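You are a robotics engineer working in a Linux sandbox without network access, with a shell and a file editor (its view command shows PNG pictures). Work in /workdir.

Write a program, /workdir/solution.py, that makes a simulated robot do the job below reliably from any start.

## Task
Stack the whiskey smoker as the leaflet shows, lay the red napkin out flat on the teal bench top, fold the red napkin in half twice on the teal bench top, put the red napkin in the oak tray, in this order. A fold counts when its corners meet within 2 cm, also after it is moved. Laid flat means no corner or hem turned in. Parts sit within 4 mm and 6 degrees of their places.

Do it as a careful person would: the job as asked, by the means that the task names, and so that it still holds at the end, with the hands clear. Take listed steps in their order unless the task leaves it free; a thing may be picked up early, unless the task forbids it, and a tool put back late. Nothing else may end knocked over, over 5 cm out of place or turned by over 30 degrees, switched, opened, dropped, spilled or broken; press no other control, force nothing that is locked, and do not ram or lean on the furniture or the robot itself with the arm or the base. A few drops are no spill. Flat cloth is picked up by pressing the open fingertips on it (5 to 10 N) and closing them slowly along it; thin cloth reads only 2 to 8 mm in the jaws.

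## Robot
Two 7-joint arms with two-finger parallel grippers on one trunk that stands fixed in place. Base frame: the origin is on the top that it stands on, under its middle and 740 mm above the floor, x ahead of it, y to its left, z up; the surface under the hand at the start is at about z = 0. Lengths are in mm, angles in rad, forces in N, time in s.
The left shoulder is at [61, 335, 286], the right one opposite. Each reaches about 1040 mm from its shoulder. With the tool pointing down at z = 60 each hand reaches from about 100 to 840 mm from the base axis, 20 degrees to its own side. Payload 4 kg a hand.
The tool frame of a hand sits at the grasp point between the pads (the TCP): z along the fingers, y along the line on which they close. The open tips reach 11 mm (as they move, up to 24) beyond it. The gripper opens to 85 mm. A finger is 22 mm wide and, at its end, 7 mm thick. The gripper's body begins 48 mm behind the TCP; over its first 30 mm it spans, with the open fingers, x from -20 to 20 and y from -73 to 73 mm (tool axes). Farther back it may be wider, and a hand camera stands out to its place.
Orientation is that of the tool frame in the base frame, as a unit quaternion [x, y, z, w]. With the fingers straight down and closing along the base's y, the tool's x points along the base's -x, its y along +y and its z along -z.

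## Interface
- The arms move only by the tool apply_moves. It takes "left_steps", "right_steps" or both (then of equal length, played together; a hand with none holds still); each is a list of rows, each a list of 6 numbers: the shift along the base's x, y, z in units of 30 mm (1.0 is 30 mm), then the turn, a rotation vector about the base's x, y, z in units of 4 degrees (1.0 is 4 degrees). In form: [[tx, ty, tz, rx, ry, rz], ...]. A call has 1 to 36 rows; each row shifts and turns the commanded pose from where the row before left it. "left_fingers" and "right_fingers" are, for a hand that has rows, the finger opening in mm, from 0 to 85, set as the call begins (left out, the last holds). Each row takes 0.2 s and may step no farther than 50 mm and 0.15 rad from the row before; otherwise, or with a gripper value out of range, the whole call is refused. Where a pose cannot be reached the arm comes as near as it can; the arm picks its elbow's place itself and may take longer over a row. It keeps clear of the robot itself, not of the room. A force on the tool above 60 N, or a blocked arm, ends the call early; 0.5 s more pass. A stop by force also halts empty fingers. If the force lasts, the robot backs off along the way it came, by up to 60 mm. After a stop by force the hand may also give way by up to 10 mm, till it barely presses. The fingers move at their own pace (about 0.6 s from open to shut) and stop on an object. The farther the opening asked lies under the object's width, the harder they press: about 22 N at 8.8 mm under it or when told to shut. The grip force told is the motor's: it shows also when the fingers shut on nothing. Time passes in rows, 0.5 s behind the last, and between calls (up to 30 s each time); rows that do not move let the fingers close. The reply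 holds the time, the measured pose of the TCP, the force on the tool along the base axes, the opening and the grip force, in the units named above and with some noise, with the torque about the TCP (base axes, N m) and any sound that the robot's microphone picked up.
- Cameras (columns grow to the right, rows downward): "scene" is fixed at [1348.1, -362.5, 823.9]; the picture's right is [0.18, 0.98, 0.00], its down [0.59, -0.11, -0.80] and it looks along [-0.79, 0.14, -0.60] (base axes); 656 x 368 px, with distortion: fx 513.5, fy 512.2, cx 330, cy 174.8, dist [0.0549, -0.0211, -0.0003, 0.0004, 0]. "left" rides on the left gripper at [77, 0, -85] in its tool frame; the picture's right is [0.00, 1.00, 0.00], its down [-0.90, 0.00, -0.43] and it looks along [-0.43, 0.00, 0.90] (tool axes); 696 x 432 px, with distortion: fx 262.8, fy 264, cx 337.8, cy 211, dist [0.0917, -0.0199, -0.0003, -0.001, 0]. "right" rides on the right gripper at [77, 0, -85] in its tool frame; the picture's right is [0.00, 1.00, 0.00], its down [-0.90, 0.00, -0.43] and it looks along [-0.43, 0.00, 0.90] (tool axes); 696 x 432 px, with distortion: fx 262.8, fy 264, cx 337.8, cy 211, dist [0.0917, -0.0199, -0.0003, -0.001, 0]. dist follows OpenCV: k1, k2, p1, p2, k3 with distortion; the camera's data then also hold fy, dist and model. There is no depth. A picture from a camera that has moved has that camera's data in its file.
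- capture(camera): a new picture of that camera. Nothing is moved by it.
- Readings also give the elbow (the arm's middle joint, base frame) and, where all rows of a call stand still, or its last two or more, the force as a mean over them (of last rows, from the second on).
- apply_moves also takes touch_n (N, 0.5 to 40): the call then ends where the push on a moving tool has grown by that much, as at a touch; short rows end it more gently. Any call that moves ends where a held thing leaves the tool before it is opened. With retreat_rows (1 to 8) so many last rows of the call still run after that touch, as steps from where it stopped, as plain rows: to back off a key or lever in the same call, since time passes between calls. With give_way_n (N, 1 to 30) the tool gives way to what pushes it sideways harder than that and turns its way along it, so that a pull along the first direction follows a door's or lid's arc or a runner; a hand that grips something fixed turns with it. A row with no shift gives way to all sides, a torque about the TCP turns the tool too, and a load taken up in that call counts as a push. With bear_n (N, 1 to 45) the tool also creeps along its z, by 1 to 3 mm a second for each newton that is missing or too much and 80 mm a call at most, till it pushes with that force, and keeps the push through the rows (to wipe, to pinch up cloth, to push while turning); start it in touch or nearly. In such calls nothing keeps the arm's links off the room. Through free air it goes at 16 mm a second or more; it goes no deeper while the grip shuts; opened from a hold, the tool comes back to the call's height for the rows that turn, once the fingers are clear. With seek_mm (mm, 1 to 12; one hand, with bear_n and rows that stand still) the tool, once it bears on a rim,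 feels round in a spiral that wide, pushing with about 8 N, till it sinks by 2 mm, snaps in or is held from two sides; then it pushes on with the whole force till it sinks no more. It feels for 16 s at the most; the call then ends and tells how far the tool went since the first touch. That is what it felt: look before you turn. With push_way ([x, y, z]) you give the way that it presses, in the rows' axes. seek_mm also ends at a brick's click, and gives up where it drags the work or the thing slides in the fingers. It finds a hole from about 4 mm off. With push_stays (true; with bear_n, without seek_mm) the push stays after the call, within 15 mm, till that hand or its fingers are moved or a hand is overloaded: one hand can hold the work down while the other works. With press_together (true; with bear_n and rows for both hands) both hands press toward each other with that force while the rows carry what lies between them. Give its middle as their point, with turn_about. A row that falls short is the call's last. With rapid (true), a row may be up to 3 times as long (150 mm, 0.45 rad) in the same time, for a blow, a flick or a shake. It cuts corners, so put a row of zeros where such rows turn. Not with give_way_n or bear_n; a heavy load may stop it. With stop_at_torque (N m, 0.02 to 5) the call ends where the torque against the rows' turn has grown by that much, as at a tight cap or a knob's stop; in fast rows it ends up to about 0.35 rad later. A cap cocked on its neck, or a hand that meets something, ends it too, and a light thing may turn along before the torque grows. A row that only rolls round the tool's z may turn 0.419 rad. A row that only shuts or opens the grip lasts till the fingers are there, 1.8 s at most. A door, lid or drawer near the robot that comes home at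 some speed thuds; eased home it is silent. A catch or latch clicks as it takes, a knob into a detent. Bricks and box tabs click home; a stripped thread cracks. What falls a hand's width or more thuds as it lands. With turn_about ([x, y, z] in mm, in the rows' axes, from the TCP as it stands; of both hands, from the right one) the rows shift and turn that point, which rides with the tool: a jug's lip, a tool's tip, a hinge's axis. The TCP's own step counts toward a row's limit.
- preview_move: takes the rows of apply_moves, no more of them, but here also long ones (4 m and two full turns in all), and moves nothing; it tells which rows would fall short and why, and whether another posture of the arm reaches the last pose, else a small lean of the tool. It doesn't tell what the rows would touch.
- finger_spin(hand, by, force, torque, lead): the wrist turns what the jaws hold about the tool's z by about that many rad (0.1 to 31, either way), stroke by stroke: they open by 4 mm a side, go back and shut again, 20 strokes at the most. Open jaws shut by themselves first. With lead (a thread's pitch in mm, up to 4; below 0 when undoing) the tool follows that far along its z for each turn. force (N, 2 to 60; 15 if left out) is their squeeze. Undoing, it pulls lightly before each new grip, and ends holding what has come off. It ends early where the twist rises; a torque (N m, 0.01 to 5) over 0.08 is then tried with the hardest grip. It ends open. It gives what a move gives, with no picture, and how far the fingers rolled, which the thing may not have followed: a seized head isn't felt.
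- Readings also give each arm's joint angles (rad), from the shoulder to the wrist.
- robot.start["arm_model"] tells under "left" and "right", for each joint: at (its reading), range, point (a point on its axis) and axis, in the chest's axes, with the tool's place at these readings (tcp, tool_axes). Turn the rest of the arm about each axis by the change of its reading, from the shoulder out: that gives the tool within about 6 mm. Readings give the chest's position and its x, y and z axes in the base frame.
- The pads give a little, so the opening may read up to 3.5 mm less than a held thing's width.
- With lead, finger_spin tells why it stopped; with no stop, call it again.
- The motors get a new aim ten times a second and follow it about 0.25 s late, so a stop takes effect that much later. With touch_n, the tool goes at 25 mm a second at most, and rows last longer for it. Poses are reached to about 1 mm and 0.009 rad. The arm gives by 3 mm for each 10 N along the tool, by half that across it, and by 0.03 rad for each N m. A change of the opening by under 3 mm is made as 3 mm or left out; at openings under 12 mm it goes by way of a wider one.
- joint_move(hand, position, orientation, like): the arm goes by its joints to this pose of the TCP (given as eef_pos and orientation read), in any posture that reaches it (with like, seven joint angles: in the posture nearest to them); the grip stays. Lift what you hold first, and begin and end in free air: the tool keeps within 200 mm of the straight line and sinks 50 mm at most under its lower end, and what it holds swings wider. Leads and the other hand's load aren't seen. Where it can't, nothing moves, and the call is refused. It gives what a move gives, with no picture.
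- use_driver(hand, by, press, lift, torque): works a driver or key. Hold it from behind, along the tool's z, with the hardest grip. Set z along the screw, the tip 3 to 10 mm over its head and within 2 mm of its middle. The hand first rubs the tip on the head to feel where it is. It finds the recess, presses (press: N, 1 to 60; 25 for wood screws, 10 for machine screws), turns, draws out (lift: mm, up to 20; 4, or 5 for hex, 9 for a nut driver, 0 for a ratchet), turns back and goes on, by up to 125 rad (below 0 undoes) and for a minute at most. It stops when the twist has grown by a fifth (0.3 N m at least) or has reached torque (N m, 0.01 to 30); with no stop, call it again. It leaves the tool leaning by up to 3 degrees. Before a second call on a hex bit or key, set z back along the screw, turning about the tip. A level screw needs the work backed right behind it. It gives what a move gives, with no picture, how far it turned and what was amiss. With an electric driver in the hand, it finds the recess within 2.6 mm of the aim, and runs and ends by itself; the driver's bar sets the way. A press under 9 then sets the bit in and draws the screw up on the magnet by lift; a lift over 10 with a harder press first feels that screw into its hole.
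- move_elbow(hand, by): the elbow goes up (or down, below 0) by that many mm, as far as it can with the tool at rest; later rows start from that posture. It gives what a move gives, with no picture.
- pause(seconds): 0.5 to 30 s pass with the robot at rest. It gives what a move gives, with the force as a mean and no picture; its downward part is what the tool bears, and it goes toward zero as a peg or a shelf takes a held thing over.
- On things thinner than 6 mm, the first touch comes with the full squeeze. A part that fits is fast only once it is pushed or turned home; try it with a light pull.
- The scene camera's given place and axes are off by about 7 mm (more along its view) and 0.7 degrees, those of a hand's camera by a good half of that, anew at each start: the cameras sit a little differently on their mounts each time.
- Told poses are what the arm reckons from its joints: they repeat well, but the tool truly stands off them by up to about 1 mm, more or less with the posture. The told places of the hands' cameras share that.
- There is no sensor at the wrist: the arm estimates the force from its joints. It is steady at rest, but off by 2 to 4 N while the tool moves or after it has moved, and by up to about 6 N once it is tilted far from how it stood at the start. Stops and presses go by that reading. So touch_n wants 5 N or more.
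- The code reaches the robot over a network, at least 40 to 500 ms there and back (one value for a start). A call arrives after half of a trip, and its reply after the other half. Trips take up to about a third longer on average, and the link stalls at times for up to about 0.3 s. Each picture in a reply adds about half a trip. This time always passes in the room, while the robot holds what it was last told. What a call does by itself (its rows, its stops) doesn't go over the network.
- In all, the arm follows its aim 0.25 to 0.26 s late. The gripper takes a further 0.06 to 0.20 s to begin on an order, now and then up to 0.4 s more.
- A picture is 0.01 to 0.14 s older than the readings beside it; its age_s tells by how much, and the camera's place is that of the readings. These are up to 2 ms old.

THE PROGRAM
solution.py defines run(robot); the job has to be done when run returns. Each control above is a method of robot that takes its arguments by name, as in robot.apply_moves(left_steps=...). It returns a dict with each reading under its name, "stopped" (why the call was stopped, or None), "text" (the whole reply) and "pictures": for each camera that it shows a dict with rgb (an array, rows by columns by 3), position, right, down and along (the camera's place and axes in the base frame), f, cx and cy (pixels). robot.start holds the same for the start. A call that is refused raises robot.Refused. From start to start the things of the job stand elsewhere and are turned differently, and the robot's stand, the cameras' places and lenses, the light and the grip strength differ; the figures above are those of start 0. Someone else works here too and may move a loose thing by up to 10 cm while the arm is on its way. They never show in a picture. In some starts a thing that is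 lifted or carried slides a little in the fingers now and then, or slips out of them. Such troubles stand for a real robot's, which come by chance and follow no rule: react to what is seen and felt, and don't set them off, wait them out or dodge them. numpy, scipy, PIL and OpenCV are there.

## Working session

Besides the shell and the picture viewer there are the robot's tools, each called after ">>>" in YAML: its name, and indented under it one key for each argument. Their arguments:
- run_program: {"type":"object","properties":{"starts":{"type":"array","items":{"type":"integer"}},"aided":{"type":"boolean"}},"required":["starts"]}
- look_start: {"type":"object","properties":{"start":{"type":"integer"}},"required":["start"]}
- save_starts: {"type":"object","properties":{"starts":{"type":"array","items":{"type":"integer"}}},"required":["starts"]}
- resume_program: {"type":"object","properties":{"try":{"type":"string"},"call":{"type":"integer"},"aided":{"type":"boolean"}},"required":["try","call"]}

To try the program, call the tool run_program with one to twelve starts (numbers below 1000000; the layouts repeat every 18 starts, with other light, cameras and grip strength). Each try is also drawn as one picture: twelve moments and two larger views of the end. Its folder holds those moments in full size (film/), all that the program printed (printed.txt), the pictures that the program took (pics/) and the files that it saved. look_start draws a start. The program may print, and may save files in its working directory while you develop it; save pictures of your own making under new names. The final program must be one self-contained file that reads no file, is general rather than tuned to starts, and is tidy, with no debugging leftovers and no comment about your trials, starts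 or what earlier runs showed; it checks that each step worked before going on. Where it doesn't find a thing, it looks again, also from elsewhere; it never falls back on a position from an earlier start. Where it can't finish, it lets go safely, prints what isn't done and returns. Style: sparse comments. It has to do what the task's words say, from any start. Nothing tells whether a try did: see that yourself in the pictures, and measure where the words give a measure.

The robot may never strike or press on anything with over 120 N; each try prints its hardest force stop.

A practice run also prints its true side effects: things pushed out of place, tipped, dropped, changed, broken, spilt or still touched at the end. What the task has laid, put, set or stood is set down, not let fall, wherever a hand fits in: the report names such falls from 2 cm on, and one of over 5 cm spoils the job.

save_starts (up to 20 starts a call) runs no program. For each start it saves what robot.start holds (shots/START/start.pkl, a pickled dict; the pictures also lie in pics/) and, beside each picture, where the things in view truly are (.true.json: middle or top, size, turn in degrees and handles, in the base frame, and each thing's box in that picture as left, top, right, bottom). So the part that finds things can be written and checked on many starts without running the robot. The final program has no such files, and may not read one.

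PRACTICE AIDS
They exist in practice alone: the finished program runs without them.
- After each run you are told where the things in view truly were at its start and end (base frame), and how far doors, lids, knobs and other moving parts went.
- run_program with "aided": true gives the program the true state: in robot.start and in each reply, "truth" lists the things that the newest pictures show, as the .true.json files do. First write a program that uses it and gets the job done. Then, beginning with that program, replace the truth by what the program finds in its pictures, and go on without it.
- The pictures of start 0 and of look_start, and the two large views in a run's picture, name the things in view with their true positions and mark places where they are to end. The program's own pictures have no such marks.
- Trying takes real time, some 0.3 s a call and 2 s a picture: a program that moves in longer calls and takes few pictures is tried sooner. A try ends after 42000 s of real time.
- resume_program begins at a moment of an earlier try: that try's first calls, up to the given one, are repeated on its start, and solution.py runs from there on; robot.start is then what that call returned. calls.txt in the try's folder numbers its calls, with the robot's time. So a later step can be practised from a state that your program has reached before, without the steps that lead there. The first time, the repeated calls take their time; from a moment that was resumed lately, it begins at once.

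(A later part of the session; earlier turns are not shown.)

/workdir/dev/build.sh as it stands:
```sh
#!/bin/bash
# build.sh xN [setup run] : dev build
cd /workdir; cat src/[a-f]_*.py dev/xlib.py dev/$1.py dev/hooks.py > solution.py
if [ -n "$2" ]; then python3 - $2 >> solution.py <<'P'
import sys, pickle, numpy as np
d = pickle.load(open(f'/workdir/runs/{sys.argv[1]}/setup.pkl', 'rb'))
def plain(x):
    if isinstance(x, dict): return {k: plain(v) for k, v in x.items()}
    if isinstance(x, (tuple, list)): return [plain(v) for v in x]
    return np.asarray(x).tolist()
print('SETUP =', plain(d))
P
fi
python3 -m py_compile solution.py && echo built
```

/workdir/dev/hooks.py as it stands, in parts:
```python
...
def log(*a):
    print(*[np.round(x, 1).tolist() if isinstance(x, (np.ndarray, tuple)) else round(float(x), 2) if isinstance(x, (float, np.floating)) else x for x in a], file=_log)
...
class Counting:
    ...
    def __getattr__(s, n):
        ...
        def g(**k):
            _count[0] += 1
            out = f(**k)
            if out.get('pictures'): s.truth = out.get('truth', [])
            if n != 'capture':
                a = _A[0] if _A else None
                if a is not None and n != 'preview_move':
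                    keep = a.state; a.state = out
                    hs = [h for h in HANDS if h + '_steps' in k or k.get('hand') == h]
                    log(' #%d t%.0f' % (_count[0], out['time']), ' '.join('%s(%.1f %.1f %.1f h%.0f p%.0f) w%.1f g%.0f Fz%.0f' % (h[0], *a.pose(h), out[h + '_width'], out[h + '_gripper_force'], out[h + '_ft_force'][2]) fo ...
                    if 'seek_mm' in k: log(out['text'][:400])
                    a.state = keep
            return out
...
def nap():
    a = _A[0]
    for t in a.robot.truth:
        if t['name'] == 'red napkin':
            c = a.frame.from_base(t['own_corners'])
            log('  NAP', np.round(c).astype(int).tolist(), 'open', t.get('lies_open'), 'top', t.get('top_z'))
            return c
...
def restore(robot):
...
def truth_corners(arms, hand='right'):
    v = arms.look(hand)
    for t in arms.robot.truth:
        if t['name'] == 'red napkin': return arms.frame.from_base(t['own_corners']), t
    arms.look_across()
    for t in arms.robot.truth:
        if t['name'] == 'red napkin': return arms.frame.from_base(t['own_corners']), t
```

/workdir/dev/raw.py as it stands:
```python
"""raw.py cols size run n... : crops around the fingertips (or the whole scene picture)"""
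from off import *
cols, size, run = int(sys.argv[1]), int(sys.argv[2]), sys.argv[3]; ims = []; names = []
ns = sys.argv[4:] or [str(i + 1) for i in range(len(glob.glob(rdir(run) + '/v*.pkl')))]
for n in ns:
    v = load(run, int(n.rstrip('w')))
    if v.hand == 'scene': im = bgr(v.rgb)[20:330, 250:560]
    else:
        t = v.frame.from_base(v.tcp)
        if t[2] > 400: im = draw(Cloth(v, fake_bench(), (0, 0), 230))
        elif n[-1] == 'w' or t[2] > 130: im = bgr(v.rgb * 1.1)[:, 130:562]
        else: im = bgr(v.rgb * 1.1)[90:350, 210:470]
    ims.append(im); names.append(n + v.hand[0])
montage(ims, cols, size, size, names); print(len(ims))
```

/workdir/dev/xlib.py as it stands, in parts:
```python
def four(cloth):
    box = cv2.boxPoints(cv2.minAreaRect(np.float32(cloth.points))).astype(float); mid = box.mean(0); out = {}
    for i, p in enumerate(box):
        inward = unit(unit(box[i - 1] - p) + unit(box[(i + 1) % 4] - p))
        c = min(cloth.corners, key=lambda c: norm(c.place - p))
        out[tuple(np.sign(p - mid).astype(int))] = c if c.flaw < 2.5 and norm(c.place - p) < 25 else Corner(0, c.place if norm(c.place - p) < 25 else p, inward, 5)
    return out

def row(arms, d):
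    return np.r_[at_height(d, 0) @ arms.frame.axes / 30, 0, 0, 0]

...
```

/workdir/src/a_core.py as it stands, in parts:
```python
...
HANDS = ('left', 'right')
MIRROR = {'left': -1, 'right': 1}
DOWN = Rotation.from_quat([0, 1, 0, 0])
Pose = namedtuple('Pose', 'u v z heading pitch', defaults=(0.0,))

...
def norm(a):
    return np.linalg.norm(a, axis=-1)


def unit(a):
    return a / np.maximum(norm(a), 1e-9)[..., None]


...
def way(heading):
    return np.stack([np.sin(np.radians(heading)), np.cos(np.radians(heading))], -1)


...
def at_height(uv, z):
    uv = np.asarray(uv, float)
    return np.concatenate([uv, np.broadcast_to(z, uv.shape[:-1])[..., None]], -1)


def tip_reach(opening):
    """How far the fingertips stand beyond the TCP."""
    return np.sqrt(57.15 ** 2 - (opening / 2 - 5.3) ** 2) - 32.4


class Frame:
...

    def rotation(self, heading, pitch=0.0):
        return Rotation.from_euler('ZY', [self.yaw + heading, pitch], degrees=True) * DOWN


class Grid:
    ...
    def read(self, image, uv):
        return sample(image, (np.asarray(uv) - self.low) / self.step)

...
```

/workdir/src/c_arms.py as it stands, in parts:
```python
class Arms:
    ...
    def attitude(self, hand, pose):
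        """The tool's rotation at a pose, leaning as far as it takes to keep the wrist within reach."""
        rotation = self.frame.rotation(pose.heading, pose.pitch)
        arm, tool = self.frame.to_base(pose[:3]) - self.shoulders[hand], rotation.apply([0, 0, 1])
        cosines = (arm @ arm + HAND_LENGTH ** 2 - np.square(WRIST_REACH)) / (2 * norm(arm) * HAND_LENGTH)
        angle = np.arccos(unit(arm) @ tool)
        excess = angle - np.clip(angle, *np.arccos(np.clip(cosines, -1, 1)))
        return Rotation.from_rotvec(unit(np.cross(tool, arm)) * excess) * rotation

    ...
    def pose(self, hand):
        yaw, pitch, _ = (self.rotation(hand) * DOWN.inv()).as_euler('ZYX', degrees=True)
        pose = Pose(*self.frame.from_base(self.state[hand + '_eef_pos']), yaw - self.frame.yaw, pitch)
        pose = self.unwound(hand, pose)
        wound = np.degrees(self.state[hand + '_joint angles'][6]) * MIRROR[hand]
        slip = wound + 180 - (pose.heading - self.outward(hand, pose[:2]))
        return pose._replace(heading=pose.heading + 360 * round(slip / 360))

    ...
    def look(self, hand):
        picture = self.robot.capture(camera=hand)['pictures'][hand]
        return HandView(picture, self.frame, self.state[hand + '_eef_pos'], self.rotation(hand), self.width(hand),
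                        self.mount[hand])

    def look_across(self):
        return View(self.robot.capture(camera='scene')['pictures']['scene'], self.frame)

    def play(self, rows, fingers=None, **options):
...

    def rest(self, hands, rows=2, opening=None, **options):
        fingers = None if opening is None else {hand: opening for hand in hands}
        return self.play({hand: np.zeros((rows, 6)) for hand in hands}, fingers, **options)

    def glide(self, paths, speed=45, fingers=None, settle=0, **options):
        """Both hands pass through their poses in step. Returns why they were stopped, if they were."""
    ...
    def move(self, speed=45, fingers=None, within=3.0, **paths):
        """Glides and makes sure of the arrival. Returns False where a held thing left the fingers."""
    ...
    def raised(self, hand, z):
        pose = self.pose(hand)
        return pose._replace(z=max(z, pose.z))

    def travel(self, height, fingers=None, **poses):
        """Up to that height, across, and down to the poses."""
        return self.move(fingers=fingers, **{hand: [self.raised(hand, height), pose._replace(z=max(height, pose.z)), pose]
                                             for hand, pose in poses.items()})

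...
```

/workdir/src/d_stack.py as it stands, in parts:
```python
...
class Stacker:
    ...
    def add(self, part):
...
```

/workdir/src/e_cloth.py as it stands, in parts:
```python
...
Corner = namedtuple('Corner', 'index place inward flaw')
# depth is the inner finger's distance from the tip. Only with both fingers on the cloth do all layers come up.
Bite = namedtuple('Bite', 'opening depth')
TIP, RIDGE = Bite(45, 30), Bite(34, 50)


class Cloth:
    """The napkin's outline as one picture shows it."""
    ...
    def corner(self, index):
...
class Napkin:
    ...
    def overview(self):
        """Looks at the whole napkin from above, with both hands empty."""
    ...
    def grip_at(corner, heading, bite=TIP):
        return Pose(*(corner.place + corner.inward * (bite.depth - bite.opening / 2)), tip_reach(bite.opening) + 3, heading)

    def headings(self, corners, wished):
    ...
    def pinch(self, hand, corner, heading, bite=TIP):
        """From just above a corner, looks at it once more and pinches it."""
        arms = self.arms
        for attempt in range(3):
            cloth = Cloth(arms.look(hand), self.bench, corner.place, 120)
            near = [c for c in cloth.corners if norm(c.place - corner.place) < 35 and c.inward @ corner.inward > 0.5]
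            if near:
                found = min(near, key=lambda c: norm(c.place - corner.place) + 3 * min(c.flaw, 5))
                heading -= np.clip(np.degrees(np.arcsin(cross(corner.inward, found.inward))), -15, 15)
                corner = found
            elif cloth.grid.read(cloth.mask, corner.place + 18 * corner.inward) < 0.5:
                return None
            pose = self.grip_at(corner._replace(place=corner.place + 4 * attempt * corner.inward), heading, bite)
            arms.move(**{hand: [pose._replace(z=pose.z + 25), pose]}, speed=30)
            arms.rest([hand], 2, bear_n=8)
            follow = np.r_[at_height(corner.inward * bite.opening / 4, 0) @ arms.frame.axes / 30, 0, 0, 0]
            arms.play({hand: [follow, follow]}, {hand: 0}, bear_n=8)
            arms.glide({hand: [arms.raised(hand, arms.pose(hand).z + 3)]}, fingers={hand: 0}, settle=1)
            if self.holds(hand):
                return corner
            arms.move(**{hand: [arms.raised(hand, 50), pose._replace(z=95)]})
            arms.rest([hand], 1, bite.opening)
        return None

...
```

View /workdir/view/a.png

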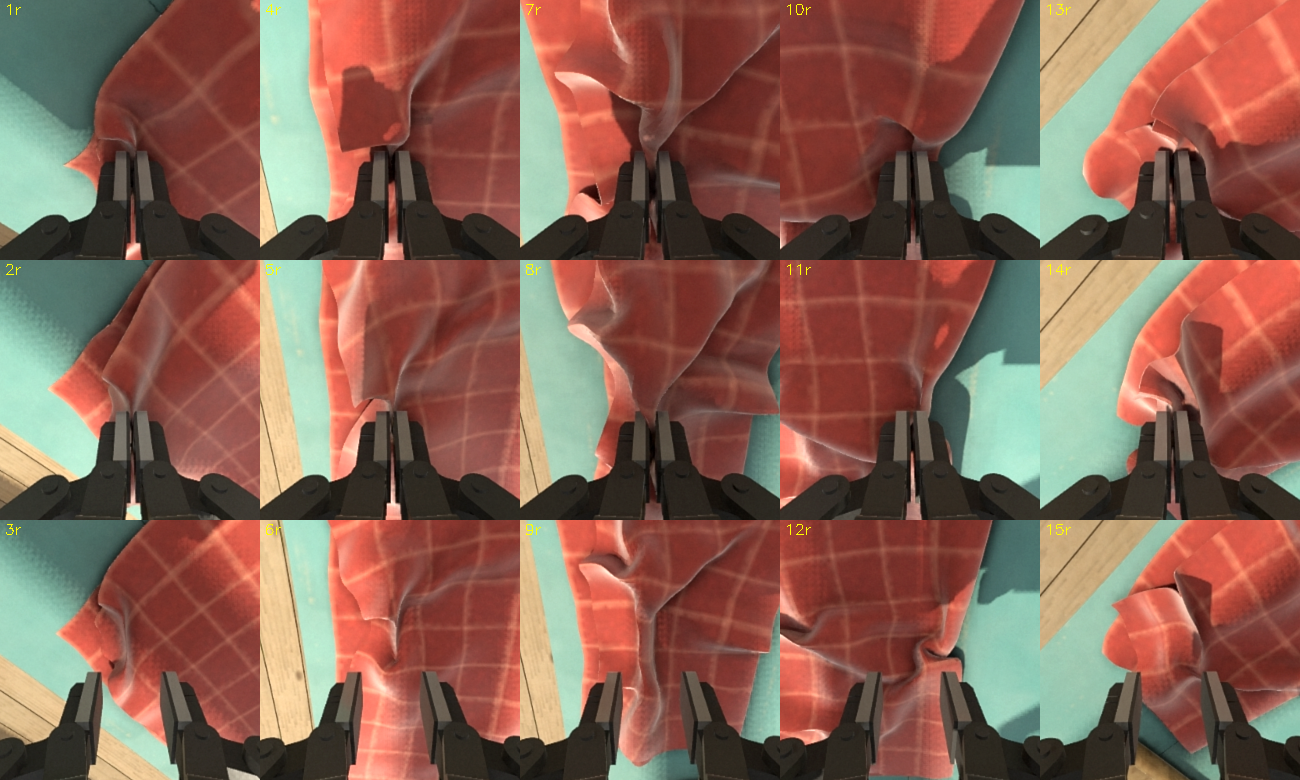

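```bash
cd /workdir; python3 - <<'P'
s = open('src/a_core.py').read()
s = s.replace("Pose = namedtuple('Pose', 'u v z heading pitch', defaults=(0.0,))", "Pose = namedtuple('Pose', 'u v z heading pitch roll', defaults=(0.0, 0.0))")
s = s.replace("""    def rotation(self, heading, pitch=0.0):
        return Rotation.from_euler('ZY', [self.yaw + heading, pitch], degrees=True) * DOWN""",
"""    def rotation(self, pose):
        return Rotation.from_euler('ZYX', [self.yaw + pose.heading, pose.pitch, pose.roll], degrees=True) * DOWN""")
open('src/a_core.py', 'w').write(s)
for f in ('c_arms', 'd_stack'):
    s = open(f'src/{f}.py').read()
    s = s.replace("rotation(pose.heading, pose.pitch)", "rotation(pose)")
    s = s.replace("yaw, pitch, _ = (self", "yaw, pitch, roll = (self").replace("yaw - self.frame.yaw, pitch)", "yaw - self.frame.yaw, pitch, roll)")
    open(f'src/{f}.py', 'w').write(s)
s = open('dev/hooks.py').read()
s = s.replace("h%.0f p%.0f) w%.1f", "h%.0f p%.0f r%.0f) w%.1f")
open('dev/hooks.py', 'w').write(s)
P
sed -i 's/s\/ p-\\?0)\/)\/g;/s\/ r-\\?0)\/)\/g; s\/ p-\\?0\\([ )]\\)\/\\1\/g; s\/ w\\([0-9]\\)\\.\/ w\\1,\/g;/' dev/L.sh
cat > dev/L.sh <<'P'
#!/bin/bash
# compact log: L.sh run [from] [to]
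awk '!(/NAP/ && $0==last){print} /NAP/{last=$0}' /workdir/runs/$1*/log.txt | grep -v "^< \|truth_corners" | sed 's/ w\([0-9]\)\./ w\1:/g; s/\.[0-9]\([ )]\)/\1/g; s/ r-\?[01])/)/g; s/ p-\?[01]\([ )]\)/\1/g; s/, / /g; s/  look \(.\)[a-z]* v0*\([0-9]*\).*/ \1\2/; s/{.bear_n.: 8}/B/' | awk '/^ [lrs][0-9]+$/{printf "%s", $0; next}{print}' | sed -n "${2:-1},${3:-999}p" | cut -c1-200
P
cat > dev/x8.py <<'P'
def test(arms, hand, edge, inward, h, opening, depth, roll, bear):
    inward = np.array(inward, float); at = np.array(edge) + inward * (depth - opening / 2 - 24 * np.sin(np.radians(roll)))
    pose = Pose(*at, tip_reach(opening) + 5 + 0.5 * roll, h, 0, roll * np.sign(way(h + 90) @ inward))
    log('TEST', np.array(edge), opening, depth, roll, bear)
    arms.travel(90, {hand: opening}, **{hand: pose})
    arms.rest([hand], 3, bear_n=8)
    step = row(arms, inward * opening / 4)
    if bear: arms.play({hand: [step] * 2}, {hand: 0}, bear_n=8)
    else: arms.play({hand: [step + [0, 0, (tip_reach(0) - tip_reach(opening) - opening / 2 * np.sin(np.radians(roll))) / 60, 0, 0, 0]] * 2 + [np.zeros(6)] * 2}, {hand: 0})
    arms.look(hand)
    p = arms.pose(hand)
    arms.move(**{hand: p._replace(z=65, roll=0)}, fingers={hand: 0}, speed=20, within=8)
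    truth_corners(arms, hand); nap()
    arms.move(**{hand: p._replace(z=32, roll=0)}, speed=20, within=8)
    arms.rest([hand], 1, 30)
    arms.move(**{hand: p._replace(z=90, roll=0)})
    truth_corners(arms, hand); nap()

def run(robot):
    arms, bench = restore(robot); n = Napkin(arms, bench)
    test(arms, 'right', (-182, 156), unit(np.array([1, -1.])), 45, 50, 40, 5, 0)
    test(arms, 'right', (155, 110), (-1, 0), 180, 45, 35, 5, 0)
    test(arms, 'right', (-60, 162), (0, -1), 90, 45, 35, 10, 0)
    test(arms, 'right', (50, 167), (0, -1), 90, 45, 35, 3, 1)
    test(arms, 'right', (-178, 50), (1, 0), 180, 45, 35, 7, 1)
P
dev/build.sh x8 023_start37
```

```text
built
```

>>> resume_program:
  try: "028_start37"
  call: 121
  aided: true

```text
start 37: the program ran to its end; ended at 225 s after 14 calls; force stops 0; side effects: none; picture: runs/030_start37/film.png
truly, at the start (base frame, mm): slate coaster middle [656.0, -227.0, 9.0], turned 155.0 degrees; tasting glass middle [729.0, -394.0, 33.0], turned 121.0 degrees; smoker chimney middle [650.0, -440.0, 18.0], turned 133.0 degrees; chip basket middle [570.0, -326.0, 12.0], turned 152.0 degrees; smoker lid middle [516.0, -246.0, 16.0], turned 134.0 degrees; red napkin middle [398.0, -69.0, 21.0], its own corners [[453.0, -134.0, 1.0], [340.0, -124.0, 1.0], [337.0, 47.0, 1.0], [497.0, -27.0, 1.0]], 31% lying open; teal bench top top [318.0, -177.0, 0.0], turned 135.0 degrees; leaflet middle [406.0, -484.0, 133.0], turned 150.0 degrees
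truly, at the end (base frame, mm): slate coaster middle [656.0, -227.0, 9.0], turned 155.0 degrees; tasting glass middle [729.0, -394.0, 33.0], turned 121.0 degrees; smoker chimney middle [650.0, -440.0, 18.0], turned 133.0 degrees; chip basket middle [570.0, -326.0, 12.0], turned 152.0 degrees; smoker lid middle [516.0, -246.0, 16.0], turned 134.0 degrees; red napkin middle [489.0, -4.0, 2.0], its own corners [[646.0, -72.0, 1.0], [642.0, -71.0, 2.0], [434.0, 151.0, 25.0], [437.0, 167.0, 1.0]], 50% lying open; teal bench top top [318.0, -177.0, 0.0], turned 135.0 degrees; oak tray middle [173.0, 152.0, 13.0], turned 135.0 degrees
^^^^^^^^^^^^^^^^^^^^^^^^
  File "solution.py", line 443, in move
    raise Failed('a pose is out of reach')
<run_path>.Failed: a pose is out of reach
```

```bash
cd /workdir/dev; ./L.sh 030 | grep -v "w29\|w30\|w[3-6][0-9] g0 Fz-*[01] "; python3 raw.py 5 260 030_start37 1 4 7 10 13 2 5 8 11 14 3 6 9 12 15 && echo ok
```

```text
TEST [-182 156] 50 40 5 0
 #2 t211 r(-173 147 22 h45 r5) w50 g1 Fz6 B 
 #3 t213 r(-156 130 25 h45 r4) w2:0 g27 Fz7  
 r1 #5 t214 r(-154 128 59 h45) w2:0 g26 Fz-1  
  NAP [[-155 129 37] [-153 129 37] [134 156 25] [143 170 1]] open 0.49 top 49.0
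 #7 t215 r(-156 130 32 h45) w2:0 g26 Fz2  
  NAP [[-174 148 1] [-170 146 2] [134 156 25] [143 170 1]] open 0 top 25.0
TEST [155 110] 45 35 5 0
Traceback (most recent call last):
  File "solution.py" line 1193 in run
    _run(Counting(robot))
    ~~~~^^^^^^^^^^^^^^^^^
  File "solution.py" line 1113 in run
    test(arms 'right' (155 110) (-1 0) 180 45 35 5 0)
    ~~~~^^^^^^^^^^^^^^^^^^^^^^^^^^^^^^^^^^^^^^^^^^^^^^^^^^^^^^^
  File "solution.py" line 1096 in test
    arms.travel(90 {hand: opening} **{hand: pose})
    ~~~~~~~~~~~^^^^^^^^^^^^^^^^^^^^^^^^^^^^^^^^^^^^^
  File "solution.py" line 452 in travel
    return self.move(fingers=fingers **{hand: [self.raised(hand height) pose._replace(z=max(height pose.z)) pose]
           ~~~~~~~~~^^^^^^^^^^^^^^^^^^^^^^^^^^^^^^^^^^^^^^^^^^^^^^^^^^^^^^^^^^^^^^^^^^^^^^^^^^^^^^^^^^^^^^^^^^^^^^^^^^
  File "solution.py" line 443 in move
    raise Failed('a pose is out of reach')
<run_path>.Failed: a pose is out of reach
Traceback (most recent call last):
  File "/workdir/dev/raw.py", line 6, in <module>
    v = load(run, int(n.rstrip('w')))
  File "/workdir/dev/off.py", line 11, in load
    d = pickle.load(open(f'{rdir(run)}/v{n:03d}.pkl', 'rb')); p = d['picture']; p['rgb'] = cv2.imdecode(p['rgb'], 1)
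                    ~~~~^^^^^^^^^^^^^^^^^^^^^^^^^^^^^^^^^^^
FileNotFoundError: [Errno 2] No such file or directory: '/workdir/runs/030_start37/v004.pkl'
```

```bash
cd /workdir; python3 - <<'P'
s = open('dev/x8.py').read()
s = s[:s.index("    test(arms, 'right', (-182")] + """    test(arms, 'right', (-181, 122), (1, 0), 180, 45, 35, 5, 0)
    arms.travel(200, right=n.PARKED['right'])
    test(arms, 'left', (155, 132), (-1, 0), 180, 45, 35, 8, 0)
    test(arms, 'left', (0, 165), (0, -1), 90, 45, 35, 5, 0)
    test(arms, 'left', (163, 11), unit(np.array([-1, 1.])), 45, 50, 40, 5, 0)
    arms.travel(200, left=n.PARKED['left'])
    test(arms, 'right', (-178, 12), (1, 0), 180, 45, 35, 5, 0)
"""
open('dev/x8.py', 'w').write(s)
P
dev/build.sh x8 023_start37
```

```text
built
```

>>> resume_program:
  try: "028_start37"
  call: 121
  aided: true

```text
start 37: the program ran to its end; ended at 270 s after 54 calls; force stops 0; side effects: none; picture: runs/031_start37/film.png
truly, at the start (base frame, mm): slate coaster middle [656.0, -227.0, 9.0], turned 155.0 degrees; tasting glass middle [729.0, -394.0, 33.0], turned 121.0 degrees; smoker chimney middle [650.0, -440.0, 18.0], turned 133.0 degrees; chip basket middle [570.0, -326.0, 12.0], turned 152.0 degrees; smoker lid middle [516.0, -246.0, 16.0], turned 134.0 degrees; red napkin middle [398.0, -69.0, 21.0], its own corners [[453.0, -134.0, 1.0], [340.0, -124.0, 1.0], [337.0, 47.0, 1.0], [497.0, -27.0, 1.0]], 31% lying open; teal bench top top [318.0, -177.0, 0.0], turned 135.0 degrees; leaflet middle [406.0, -484.0, 133.0], turned 150.0 degrees
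truly, at the end (base frame, mm): slate coaster middle [656.0, -227.0, 9.0], turned 155.0 degrees; tasting glass middle [729.0, -394.0, 33.0], turned 121.0 degrees; smoker chimney middle [650.0, -440.0, 18.0], turned 133.0 degrees; chip basket middle [570.0, -326.0, 12.0], turned 152.0 degrees; smoker lid middle [516.0, -246.0, 16.0], turned 134.0 degrees; red napkin middle [488.0, -12.0, 2.0], its own corners [[655.0, -80.0, 1.0], [637.0, -85.0, 2.0], [429.0, 161.0, 10.0], [436.0, 160.0, 1.0]], 50% lying open; teal bench top top [318.0, -177.0, 0.0], turned 135.0 degrees; tray top [173.0, 152.0, 6.0], turned 135.0 degrees; oak tray middle [173.0, 152.0, 13.0], turned 135.0 degrees; leaflet middle [406.0, -484.0, 133.0], turned 150.0 degrees
```

```bash
cd /workdir/dev; ./L.sh 031 | grep -v "w29\|w30\|w[3-6][0-9] g0 Fz-*[01] "; python3 raw.py 5 260 031_start37 1 4 7 10 13 2 5 8 11 14 3 6 9 12 15 && echo ok
```

```text
TEST [-181 122] 45 35 5 0
 #2 t210 r(-171 121 23 h180 r-5) w45 g1 Fz6 B 
 #3 t212 r(-149 123 25 h180 r-5) w1:5 g21 Fz8  
 r1 #5 t213 r(-148 121 60 h180) w1:5 g21 Fz-2  
  NAP [[-161 160 1] [-148 141 37] [134 156 25] [143 170 1]] open 0.49 top 48.0
 #7 t214 r(-149 123 32 h180) w1:5 g20 Fz-0  
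  NAP [[-171 161 1] [-165 150 9] [135 157 25] [144 171 1]] open 0 top 25.0
TEST [155 132] 45 35 8 0
 #13 t225 l(145 131 25 h180 r8) w45 g2 Fz8 B 
 #14 t226 l(122 132 25 h180 r8) w0:0 g21 Fz10  
 l4 #16 t228 l(122 132 60 h180) w0:0 g20 Fz-0  
  NAP [[-177 160 1] [-171 150 8] [141 166 15] [134 173 1]] open 0.49 top 22.0
 #18 t229 l(121 132 31 h180) w0:0 g20 Fz-0  
  NAP [[-177 160 1] [-171 150 8] [141 166 14] [134 173 1]] open 0.49 top 22.0
TEST [0 165] 45 35 5 0
 #23 t237 l(-0 155 23 h90 r5) w45 g2 Fz10 B 
 #24 t238 l(-3 135 27 h90 r5) w4:8 g26 Fz12  
 l7 #26 t239 l(-0 131 58 h90) w1:5 g26 Fz0  
 #27 t240 l(-3 134 64 h90) w1:5 g25 Fz-2  
  NAP [[-177 160 1] [-166 149 9] [137 168 10] [130 171 1]] open 0.48 top 46.0
 #29 t242 l(-5 134 35 h90) w1:5 g25 Fz7  
  NAP [[-177 160 1] [-167 149 8] [137 167 8] [130 172 1]] open 0 top 21.0
TEST [163 11] 50 40 5 0
 #35 t250 l(152 20 23 h45 r-4) w50 g1 Fz5 B 
 #36 t251 l(134 37 25 h45 r-5) w2:0 g26 Fz9  
 l10 #38 t252 l(134 38 61 h45) w1:5 g26 Fz-0  
  NAP [[-177 159 1] [-168 148 8] [147 161 9] [139 165 1]] open 0.49 top 47.0
 #40 t254 l(135 37 31 h45) w1:5 g26 Fz2  
  NAP [[-177 159 1] [-168 148 8] [145 161 10] [139 165 1]] open 0 top 21.0
TEST [-178 12] 45 35 5 0
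 #46 t263 r(-168 11 22 h180 r-4) w46 g1 Fz8 B 
 #47 t265 r(-144 13 24 h180 r-5) w4:4 g8 Fz10  
 r13 #49 t266 r(-143 11 59 h180) w4:1 g8 Fz-1  
  NAP [[-188 141 1] [-176 124 2] [144 160 10] [139 164 1]] open 0.47 top 60.0
 #51 t267 r(-144 14 32 h180) w4:1 g8 Fz1  
  NAP [[-186 149 1] [-177 133 2] [144 160 10] [139 164 1]] open 0 top 16.0
15
ok
```

View /workdir/view/a.png

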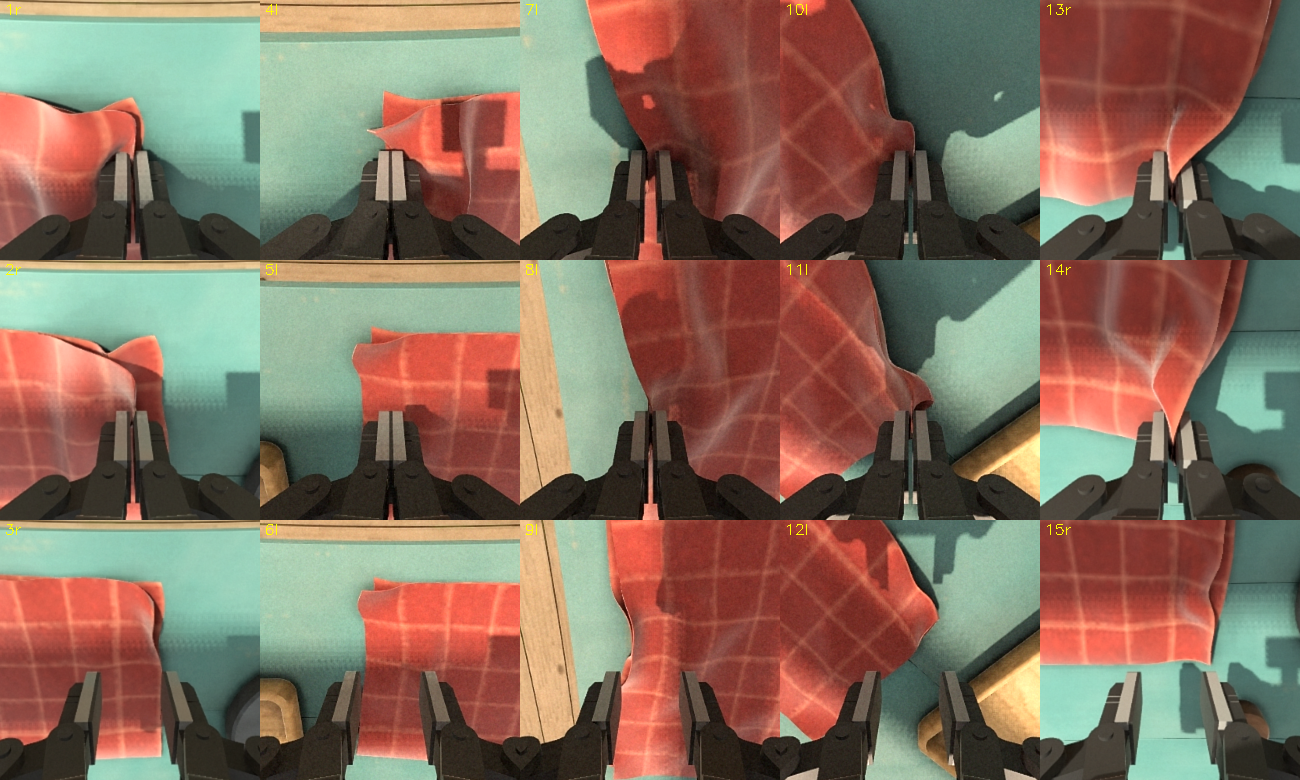

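```bash
cd /workdir; python3 - <<'P'
s = open('src/e_cloth.py').read()
s = s.replace("""# depth is the inner finger's distance from the tip. Only with both fingers on the cloth do all layers come up.
Bite = namedtuple('Bite', 'opening depth')
TIP, RIDGE = Bite(45, 30), Bite(34, 50)
""", """# depth is the inner finger's distance from the tip. RIDGE has both fingers on the cloth and spares the tip.
# A roll sets the outer finger on the bench, where it pushes up the tips of all layers.
Bite = namedtuple('Bite', 'opening depth roll')
TIP, RIDGE, LAYERS = Bite(45, 30, 0), Bite(34, 50, 0), Bite(50, 40, 5)
""")
s = s.replace("""        return Pose(*(corner.place + corner.inward * (bite.depth - bite.opening / 2)), tip_reach(bite.opening) + 3, heading)
""", """        place = corner.place + corner.inward * (bite.depth - bite.opening / 2 - 0.4 * bite.roll)
        return Pose(*place, tip_reach(bite.opening) + 4 + 0.5 * bite.roll, heading, 0,
                    bite.roll * np.sign(way(heading + 90) @ corner.inward))
""")
s = s.replace("""            follow = np.r_[at_height(corner.inward * bite.opening / 4, 0) @ arms.frame.axes / 30, 0, 0, 0]
            arms.play({hand: [follow, follow]}, {hand: 0}, bear_n=8)
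            arms.glide({hand: [arms.raised(hand, arms.pose(hand).z + 3)]}, fingers={hand: 0}, settle=1)
""", """            rise = tip_reach(0) - tip_reach(bite.opening) - bite.opening / 2 * np.sin(np.radians(bite.roll))
            follow = arms.row(*corner.inward * bite.opening / 4, rise / 2)
            arms.play({hand: [follow, follow, arms.row(0, 0, 1.5)]}, {hand: 4})
            arms.play({hand: [arms.row(0, 0, 1), arms.row(0, 0, 0)]}, {hand: 0})
""")
open('src/e_cloth.py', 'w').write(s)
s = open('src/c_arms.py').read()
s = s.replace("""    def rest(self""", """    def row(self, *shift):
        return np.r_[np.array(shift) @ self.frame.axes / 30, 0, 0, 0]

    def rest(self""")
open('src/c_arms.py', 'w').write(s)
P
cat > dev/x9.py <<'P'
def xfold(n, k, d, heads, hang, pitch, bite, path, s0, mid, short):
    arms = n.arms; d = np.array(d, float)
    arms.travel(150, {h: bite.opening for h in k}, **{h: n.grip_at(c, heads[h], bite)._replace(z=95, pitch=2 * pitch[h] * (h == 'right')) for h, c in k.items()})
    for h, c in k.items():
        if pitch[h] and h == 'right': arms.move(right=arms.pose(h)._replace(pitch=0))
        n.pinch(h, c, heads[h], bite)
        if pitch[h] and h == 'left':
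            arms.move(left=arms.pose(h)._replace(z=45, pitch=2 * pitch[h], roll=0), within=8)
        truth_corners(n.arms, h); nap()
    P = {h: arms.pose(h) for h in HANDS}
    e = np.array([d[1], -d[0]]); half = norm(np.subtract(P['left'][:2], P['right'][:2])) / 2 + 1
    s1 = (np.add(P['left'][:2], P['right'][:2]) / 2) @ d; t1 = (np.add(P['left'][:2], P['right'][:2]) / 2) @ e
    def st(s, z, t=mid, w=1): return {h: Pose(*(d * s + e * (t - MIRROR[h] * half)), z, heads[h] + w * (hang[h] - heads[h]), pitch[h]) for h in HANDS}
    def go(L, speed=40): return arms.move(speed=speed, **{h: [x[h] for x in L] for h in HANDS})
    go([st(s1 - 15, 65, t1, 0), st(s1 - 30, 90, t1, 0.3)])
    for h in HANDS: arms.look(h)
    nap()
    go([st(s1 - 100, 260, t1)] + [st(*p) for p in path[0]])
    arms.look_across()
    go([st(*p) for p in path[1]], 30)
    for h in HANDS: arms.look(h)
    nap()
    T = {h: d * s0 + e * (mid - MIRROR[h] * (half + bite.depth * .7)) for h in HANDS}
    inward = {h: unit(MIRROR[h] * e - d) for h in HANDS}
    def leg(z, slack=0):
        a = 25; w = np.clip((z - 40) / 90, 0, 1)
        e2 = unit(T['left'] - T['right']); d2 = np.array([-e2[1], e2[0]]); mid2 = (T['left'] + T['right']) / 2 - d2 * (bite.depth - short) * .707 + e2 * short * .707
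        return {h: Pose(*(mid2 - MIRROR[h] * half * e2 - d2 * (slack + np.sqrt(z * z + 2 * a * z) - a * np.arccosh(1 + z / a))), z + 24.5, heads[h] + w * (hang[h] - heads[h]), pitch[h] * min(z / 60 + .5, 1)) for h in HANDS}
    for z, slack in ((135, 30), (90, 10)):
        go([leg(z, slack)], 25)
        for h in HANDS:
            cl = Cloth(arms.look(h), n.bench, T[h], 90)
            near = [c for c in cl.corners if c.inward @ (d - MIRROR[h] * e) < -0.9 and norm(c.place - T[h]) < 70]
            if near: T[h] = max(near, key=lambda c: c.place @ (d - MIRROR[h] * e)).place
        log('targets', T['left'], T['right'])
    go([leg(65), leg(35, -4), leg(20, -8)], 25)
    for h in HANDS: arms.look(h)
    go([leg(4 + bite.roll)], 10)
    if bite is RIDGE:
        arms.rest(HANDS, 2, bear_n=6)
        for h in HANDS: arms.look(h)
        nap()
        arms.play({h: [arms.row(*-inward[h] * 12, 0)] * 2 for h in HANDS}, {h: 48 for h in HANDS}, bear_n=6)
    else:
        nap(); arms.rest(HANDS, 1, 30)
    arms.move(**{h: arms.raised(h, 95) for h in HANDS}, speed=30, within=8)
    for h in HANDS: arms.look(h)

def run(robot):
    arms, bench = restore(robot); n = Napkin(arms, bench); f = bench.front
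    k = four(n.overview())
    xfold(n, dict(left=k[1, 1], right=k[-1, 1]), (0, 1), dict(left=135, right=45), dict(left=90, right=90), dict(left=0, right=0), RIDGE,
          ([(120, 360), (f + 40, 360)], [(f + 40, 190), (f - 20, 120), (-85, 120)]), 150, 10, 0)
    k = four(n.overview())
    H = dict(left=225, right=135)
    xfold(n, dict(left=k[-1, 1], right=k[-1, -1]), (-1, 0), H, H, dict(left=-10, right=10), LAYERS,
          ([(30, 360), (110, 355)], [(85, 325), (-80, 170), (-150, 160)]), 50, 40, 6)
    n.overview()
P
dev/build.sh x9 023_start37
```

```text
built
```

>>> resume_program:
  try: "023_start37"
  call: 83
  aided: true

```text
start 37: the program ran to its end; ended at 256 s after 81 calls; force stops 0; side effects: none; picture: runs/032_start37/film.png
truly, at the start (base frame, mm): slate coaster middle [656.0, -227.0, 9.0], turned 155.0 degrees; tasting glass middle [729.0, -394.0, 33.0], turned 121.0 degrees; smoker chimney middle [650.0, -440.0, 18.0], turned 133.0 degrees; chip basket middle [570.0, -326.0, 12.0], turned 152.0 degrees; smoker lid middle [516.0, -246.0, 16.0], turned 134.0 degrees; red napkin middle [398.0, -69.0, 21.0], its own corners [[453.0, -134.0, 1.0], [340.0, -124.0, 1.0], [337.0, 47.0, 1.0], [497.0, -27.0, 1.0]], 31% lying open; teal bench top top [318.0, -177.0, 0.0], turned 135.0 degrees; leaflet middle [406.0, -484.0, 133.0], turned 150.0 degrees
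truly, at the end (base frame, mm): slate coaster middle [656.0, -227.0, 9.0], turned 155.0 degrees; tasting glass middle [729.0, -394.0, 33.0], turned 121.0 degrees; smoker chimney middle [650.0, -440.0, 18.0], turned 133.0 degrees; chip basket middle [570.0, -326.0, 12.0], turned 152.0 degrees; smoker lid middle [516.0, -246.0, 16.0], turned 134.0 degrees; red napkin middle [420.0, -43.0, 11.0], its own corners [[372.0, -5.0, 1.0], [516.0, -23.0, 2.0], [580.0, 14.0, 1.0], [337.0, -118.0, 4.0]], 33% lying open; teal bench top top [318.0, -177.0, 0.0], turned 135.0 degrees; tray top [173.0, 152.0, 6.0], turned 135.0 degrees; oak tray middle [173.0, 152.0, 13.0], turned 135.0 degrees
```

```bash
cd /workdir/dev; ./L.sh 032 | grep -v "w29\|w30\|w[3-8][0-9] g0 Fz-*[01] "
```

```text
> overview
 r1  cloth v001 area 0.95 whole 1 (143 -168 f6) (162 -154 f4) (165 164 f0) (-166 159 f0) (-165 -167 f1)
  NAP [[-164 -168 1] [-172 160 1] [161 164 6] [151 -155 10]] open 0.99 top 10.0
> pinch left 135 [34 50 0]
 l2  cloth v002 area 0.11 whole 0 (164 167 f0)
 #6 t169 l(139 145 24 h136) w34 g0 Fz9 B 
 #7 t170 l(126 134 25 h136) w3:6 g1 Fz4  
 #8 t171 l(126 133 25 h136) w1:2 g25 Fz2  
  NAP [[-157 -165 1] [-172 160 1] [133 139 0] [157 -145 10]] open 0.95 top 13.0
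> pinch right 45 [34 50 0]
 r4  cloth v004 area 0.11 whole 0 (-170 161 f0)
 #12 t174 r(-146 139 23 h45) w34 g1 Fz4 B 
 #13 t176 r(-134 126 24 h45) w4:1 g0 Fz4  
 #14 t177 r(-134 126 24 h45) w2:0 g26 Fz3  
  NAP [[-157 -166 1] [-148 138 1] [133 139 0] [157 -145 10]] open 0.94 top 13.0
 #16 t179 l(128 100 88 h122) w1:2 g25 Fz-2 r(-134 99 88 h58) w2:0 g26 Fz1  
 l6 r7  NAP [[-157 -168 1] [-141 109 48] [142 117 55] [157 -145 10]] open 0.83 top 76.0
 #19 t183 l(140 231 360 h90) w1:2 g26 Fz-1 r(-121 232 360 h90 p4 r-16) w2:0 g25 Fz-0  
 s8  NAP [[-181 223 57] [-124 257 326] [143 255 333] [131 210 39]] open 0.13 top 348.0
 #21 t188 l(142 -84 119 h90) w0:9 g26 Fz-1 r(-121 -85 119 h90) w2:0 g25 Fz0  
 l9 r10  NAP [[-179 152 1] [-122 -73 77] [143 -62 94] [146 176 1]] open 0.77 top 106.0
 #24 t191 l(141 -10 159 h90) w0:9 g26 Fz-0 r(-121 -9 160 h90) w2:0 g26 Fz-0  
 l11  cloth v011 area 0.07 whole 0 (150 177 f2)
  NAP [[-179 153 1] [-123 1 117] [144 12 128] [146 174 1]] open 0.57 top 147.0
 r12  cloth v012 area 0.09 whole 0 (-179 153 f1)
targets [150.4 177.5] [-179.3 153.0]
 #27 t194 l(124 72 113 h110) w0:9 g26 Fz0 r(-137 53 114 h70) w2:0 g26 Fz-0  
 l13  cloth v013 area 0.07 whole 0 (151 177 f2)
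  NAP [[-181 155 1] [-143 61 69] [138 91 89] [145 172 1]] open 0.51 top 101.0
 r14  cloth v014 area 0.07 whole 0 (-181 156 f1)
targets [151.2 176.8] [-181.1 156.1]
 #30 t196 l(118 139 44 h135) w0:0 g21 Fz-0 r(-143 124 44 h45) w2:0 g26 Fz0  in row 5 (left hand): the held thing left the tool; the comman
 l15 r16 #33 t198 l(118 138 28 h135) w0:0 g22 Fz1 r(-143 122 28 h45) w2:0 g26 Fz0  
 #34 t199 l(118 138 26 h135) w0:0 g21 Fz2 r(-144 122 25 h45) w2:0 g26 Fz4 {'bear_n': 6} 
 l17 r18  NAP [[-181 157 1] [-147 124 1] [141 169 6] [146 173 1]] open 0.51 top 12.0
 l19 r20> overview
 r21  cloth v021 area 0.48 whole 1 (136 24 f0) (136 186 f0) (-201 181 f1) (-202 17 f1)
  NAP [[-204 181 1] [-179 150 1] [132 188 5] [127 188 1]] open 0.51 top 18.0
> pinch left 225 [50 40 5]
 l22  cloth v022 area 0.12 whole 0 (-203 184 f1)
 #46 t217 l(-194 175 23 h225 p-4 r2) w50 g0 Fz3 B 
 #47 t218 l(-177 158 26 h225 p-4 r2) w3:2 g0 Fz3  
 #48 t219 l(-177 157 26 h225 p-4 r2) w1:5 g26 Fz3  
 #49 t221 l(-176 157 41 h225 p-20) w1:5 g26 Fz-0  
  NAP [[-206 182 1] [-187 147 19] [127 190 5] [122 190 1]] open 0.51 top 30.0
> pinch right 135 [50 40 5]
 r24  cloth v024 area 0.11 whole 0 (-207 17 f0)
  NAP [[-206 182 1] [-187 147 20] [127 190 5] [122 190 1]] open 0.51 top 31.0
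 #54 t226 r(-197 27 23 h134 r-5) w50 g0 Fz3 B 
 #55 t227 r(-182 46 25 h134 r-5) w3:2 g0 Fz2  
 #56 t228 r(-181 46 25 h134 r-5) w1:5 g26 Fz1  
  NAP [[-205 182 1] [-187 147 20] [126 190 5] [122 190 1]] open 0 top 31.0
 #58 t230 l(-148 159 90 h225 p-10) w1:5 g26 Fz-1 r(-148 45 89 h135 p10) w1:5 g26 Fz-2  
 l26 r27  NAP [[-206 181 1] [-155 151 66] [126 190 5] [122 190 1]] open 0.48 top 77.0
 #61 t234 l(-109 96 355 h225 p-10) w1:5 g26 Fz-0 r(-110 -16 354 h135 p10) w1:5 g26 Fz-1  
 s28  NAP [[-110 10 174] [-117 89 331] [-83 147 28] [-58 -108 4]] open 0.15 top 344.0
 #63 t239 l(149 97 159 h225 p-10) w1:5 g26 Fz-0 r(150 -16 160 h135 p10) w1:5 g26 Fz-1  
 l29 r30  NAP [[70 -7 3] [142 89 136] [-67 162 1] [17 -102 3]] open 0.43 top 147.0
 #66 t241 l(98 100 159 h225 p-10) w1:5 g26 Fz-0 r(98 -12 159 h135 p10) w1:5 g26 Fz-0  
 l31  cloth v031 area 0.11 whole 0 (-66 164 f2)
  NAP [[69 -6 1] [91 93 135] [-67 162 1] [17 -102 3]] open 0.38 top 146.0
 r32  cloth v032 area 0.12 whole 0 (-74 -97 f5)
targets [-66.5 163.8] [-74.0 -97.2]
 #69 t244 l(22 92 114 h225 p-10) w1:5 g26 Fz-1 r(19 -22 114 h135 p10) w1:5 g26 Fz0  
 l33  cloth v033 area 0.07 whole 0 (-70 165 f2)
  NAP [[63 -6 1] [15 84 90] [-67 162 1] [17 -102 3]] open 0.34 top 101.0
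 r34  cloth v034 area 0.05 whole 0 (-64 -97 f5)
targets [-69.9 165.2] [-63.8 -97.0]
 #72 t247 l(-43 95 43 h225 p-8) w1:5 g26 Fz0 r(-42 -18 45 h135 p8) w1:5 g26 Fz-1  
 l35 r36 #75 t248 l(-42 95 34 h225 p-6) w1:5 g25 Fz1 r(-38 -17 33 h135 p7) w1:5 g25 Fz0  
  NAP [[62 -3 1] [-51 88 19] [-66 163 1] [13 -103 4]] open 0.32 top 48.0
 l37 r38> overview
 r39  cloth v039 area 0.31 whole 1 (46 -93 f4) (100 133 f1) (-65 163 f1) (-46 -28 f16) (-73 -91 f8)
  NAP [[68 2 1] [-47 91 2] [-66 163 1] [12 -102 4]] open 0.33 top 43.0
```

```bash
cd /workdir; cat > dev/x9.py <<'P'
def xfold(n, k, d, e, heads, hang, pitch, bite, path, s0, mid, short, inset=None):
    arms = n.arms; d = np.array(d, float); e = np.array(e, float)
    inset = inset or (bite.depth * .707, bite.depth * .707)
    arms.travel(150, {h: bite.opening for h in k}, **{h: n.grip_at(c, heads[h], bite)._replace(z=95, pitch=pitch[h] * (h == 'right')) for h, c in k.items()})
    for h, c in k.items():
        if pitch[h] and h == 'right': arms.move(right=arms.pose(h)._replace(pitch=0))
        n.pinch(h, c, heads[h], bite)
        if pitch[h] and h == 'left':
            arms.move(left=arms.pose(h)._replace(z=45, pitch=pitch[h], roll=0), within=8)
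        truth_corners(n.arms, h); nap()
    P = {h: arms.pose(h) for h in HANDS}
    half = norm(np.subtract(P['left'][:2], P['right'][:2])) / 2 + 1
    s1 = (np.add(P['left'][:2], P['right'][:2]) / 2) @ d; t1 = (np.add(P['left'][:2], P['right'][:2]) / 2) @ e
    def st(s, z, t=mid, w=1): return {h: Pose(*(d * s + e * (t - MIRROR[h] * half)), z, heads[h] + w * (hang[h] - heads[h]), pitch[h] / 2) for h in HANDS}
    def go(L, speed=40): return arms.move(speed=speed, **{h: [x[h] for x in L] for h in HANDS})
    go([st(s1 - 15, 65, t1, 0), st(s1 - 30, 90, t1, 0.3)])
    for h in HANDS: arms.look(h)
    nap()
    go([st(s1 - 100, 260, t1)] + [st(*p) for p in path[0]])
    arms.look_across()
    go([st(*p) for p in path[1]], 30)
    for h in HANDS: arms.look(h)
    nap()
    T = {h: d * s0 + e * (mid - MIRROR[h] * (half + inset[1])) for h in HANDS}
    def leg(z, slack=0):
        a = 25; w = np.clip((z - 40) / 90, 0, 1)
        e2 = unit(T['left'] - T['right']); d2 = unit(d - e2 * (d @ e2)); mid2 = (T['left'] + T['right']) / 2 - d2 * (inset[0] - short[0]) + e2 * short[1]
        return {h: Pose(*(mid2 - MIRROR[h] * half * e2 - d2 * (slack + np.sqrt(z * z + 2 * a * z) - a * np.arccosh(1 + z / a))), z + 24.5, heads[h] + w * (hang[h] - heads[h]), pitch[h] / 2) for h in HANDS}
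    for z, slack in ((135, 30), (90, 10)):
        go([leg(z, slack)], 25)
        for h in HANDS:
            cl = Cloth(arms.look(h), n.bench, T[h], 90)
            near = [c for c in cl.corners if c.inward @ (d - MIRROR[h] * e) < -0.9 and norm(c.place - T[h]) < 70]
            if near: T[h] = max(near, key=lambda c: c.place @ (d - MIRROR[h] * e)).place
        log('targets', T['left'], T['right'])
    go([leg(65), leg(35), leg(20), leg(10)], 25)
    for h in HANDS: arms.look(h)
    nap(); arms.rest(HANDS, 1, 30)
    arms.move(**{h: arms.raised(h, 95) for h in HANDS}, speed=30, within=8)
    for h in HANDS: arms.look(h)

def fold2(n):
    k = four(n.overview())
    H = dict(left=135, right=45)
    xfold(n, dict(left=k[1, 1], right=k[1, -1]), (1, 0), (0, 1), H, H, dict(left=-12, right=-12), LAYERS,
          ([(60, 360), (165, 355)], [(145, 325), (-20, 170), (-85, 160)]), 110, 50, (6, 4))

def stow(n):
    arms = n.arms
    k = four(n.overview())[1, 1]
    arms.travel(150, {'left': 56}, right=n.PARKED['right'], left=n.grip_at(k, 135, ALL)._replace(z=95))
    n.pinch('left', k, 135, ALL); truth_corners(arms, 'left'); nap()
    p = arms.pose('left')
    arms.move(left=p._replace(u=p.u - 15, v=p.v - 15, z=80, roll=0)); truth_corners(arms, 'left'); nap()
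    c = n.bench.tray.mean(0)
    arms.move(left=[Pose(p.u - 70, p.v - 70, 200, 135), Pose(p.u - 60, p.v - 60, 290, 135), Pose(*(c + [95, -95]), 290, 225)])
    arms.look_across()
    arms.move(left=[Pose(*(c + [85, -85]), 235, 225), Pose(*(c + [0, 0]), 135, 225), Pose(*(c + [-57, 57]), 45, 225)], speed=25)
    truth_corners(arms, 'left'); nap()
    arms.rest(['left'], 1, 30)
    arms.move(left=arms.raised('left', 110)); arms.look('left')
    arms.move(left=Pose(*(c + [-60, 30]), 300, 135)); truth_corners(arms, 'left'); nap()

ALL = Bite(56, 45, 7)
def run(robot):
    arms, bench = restore(robot); n = Napkin(arms, bench); f = bench.front
    fold2(n)
    stow(n)
P
dev/build.sh x9 023_start37
```

```text
built
```

>>> resume_program:
  try: "028_start37"
  call: 121
  aided: true

```text
start 37: the program ran to its end; ended at 290 s after 60 calls; force stops 0; side effects: none; picture: runs/033_start37/film.png
truly, at the start (base frame, mm): slate coaster middle [656.0, -227.0, 9.0], turned 155.0 degrees; tasting glass middle [729.0, -394.0, 33.0], turned 121.0 degrees; smoker chimney middle [650.0, -440.0, 18.0], turned 133.0 degrees; chip basket middle [570.0, -326.0, 12.0], turned 152.0 degrees; smoker lid middle [516.0, -246.0, 16.0], turned 134.0 degrees; red napkin middle [398.0, -69.0, 21.0], its own corners [[453.0, -134.0, 1.0], [340.0, -124.0, 1.0], [337.0, 47.0, 1.0], [497.0, -27.0, 1.0]], 31% lying open; teal bench top top [318.0, -177.0, 0.0], turned 135.0 degrees; leaflet middle [406.0, -484.0, 133.0], turned 150.0 degrees
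truly, at the end (base frame, mm): slate coaster middle [656.0, -227.0, 9.0], turned 155.0 degrees; tasting glass middle [729.0, -394.0, 33.0], turned 121.0 degrees; smoker chimney middle [650.0, -440.0, 18.0], turned 133.0 degrees; chip basket middle [570.0, -326.0, 12.0], turned 152.0 degrees; smoker lid middle [516.0, -246.0, 16.0], turned 134.0 degrees; red napkin middle [177.0, 138.0, 18.0], its own corners [[266.0, 142.0, 25.0], [94.0, 18.0, 25.0], [299.0, 129.0, 7.0], [271.0, 147.0, 28.0]], 23% lying open; teal bench top top [318.0, -177.0, 0.0], turned 135.0 degrees; tray top [173.0, 152.0, 6.0], turned 135.0 degrees; oak tray middle [173.0, 152.0, 13.0], turned 135.0 degrees; leaflet middle [406.0, -484.0, 133.0], turned 150.0 degrees
```

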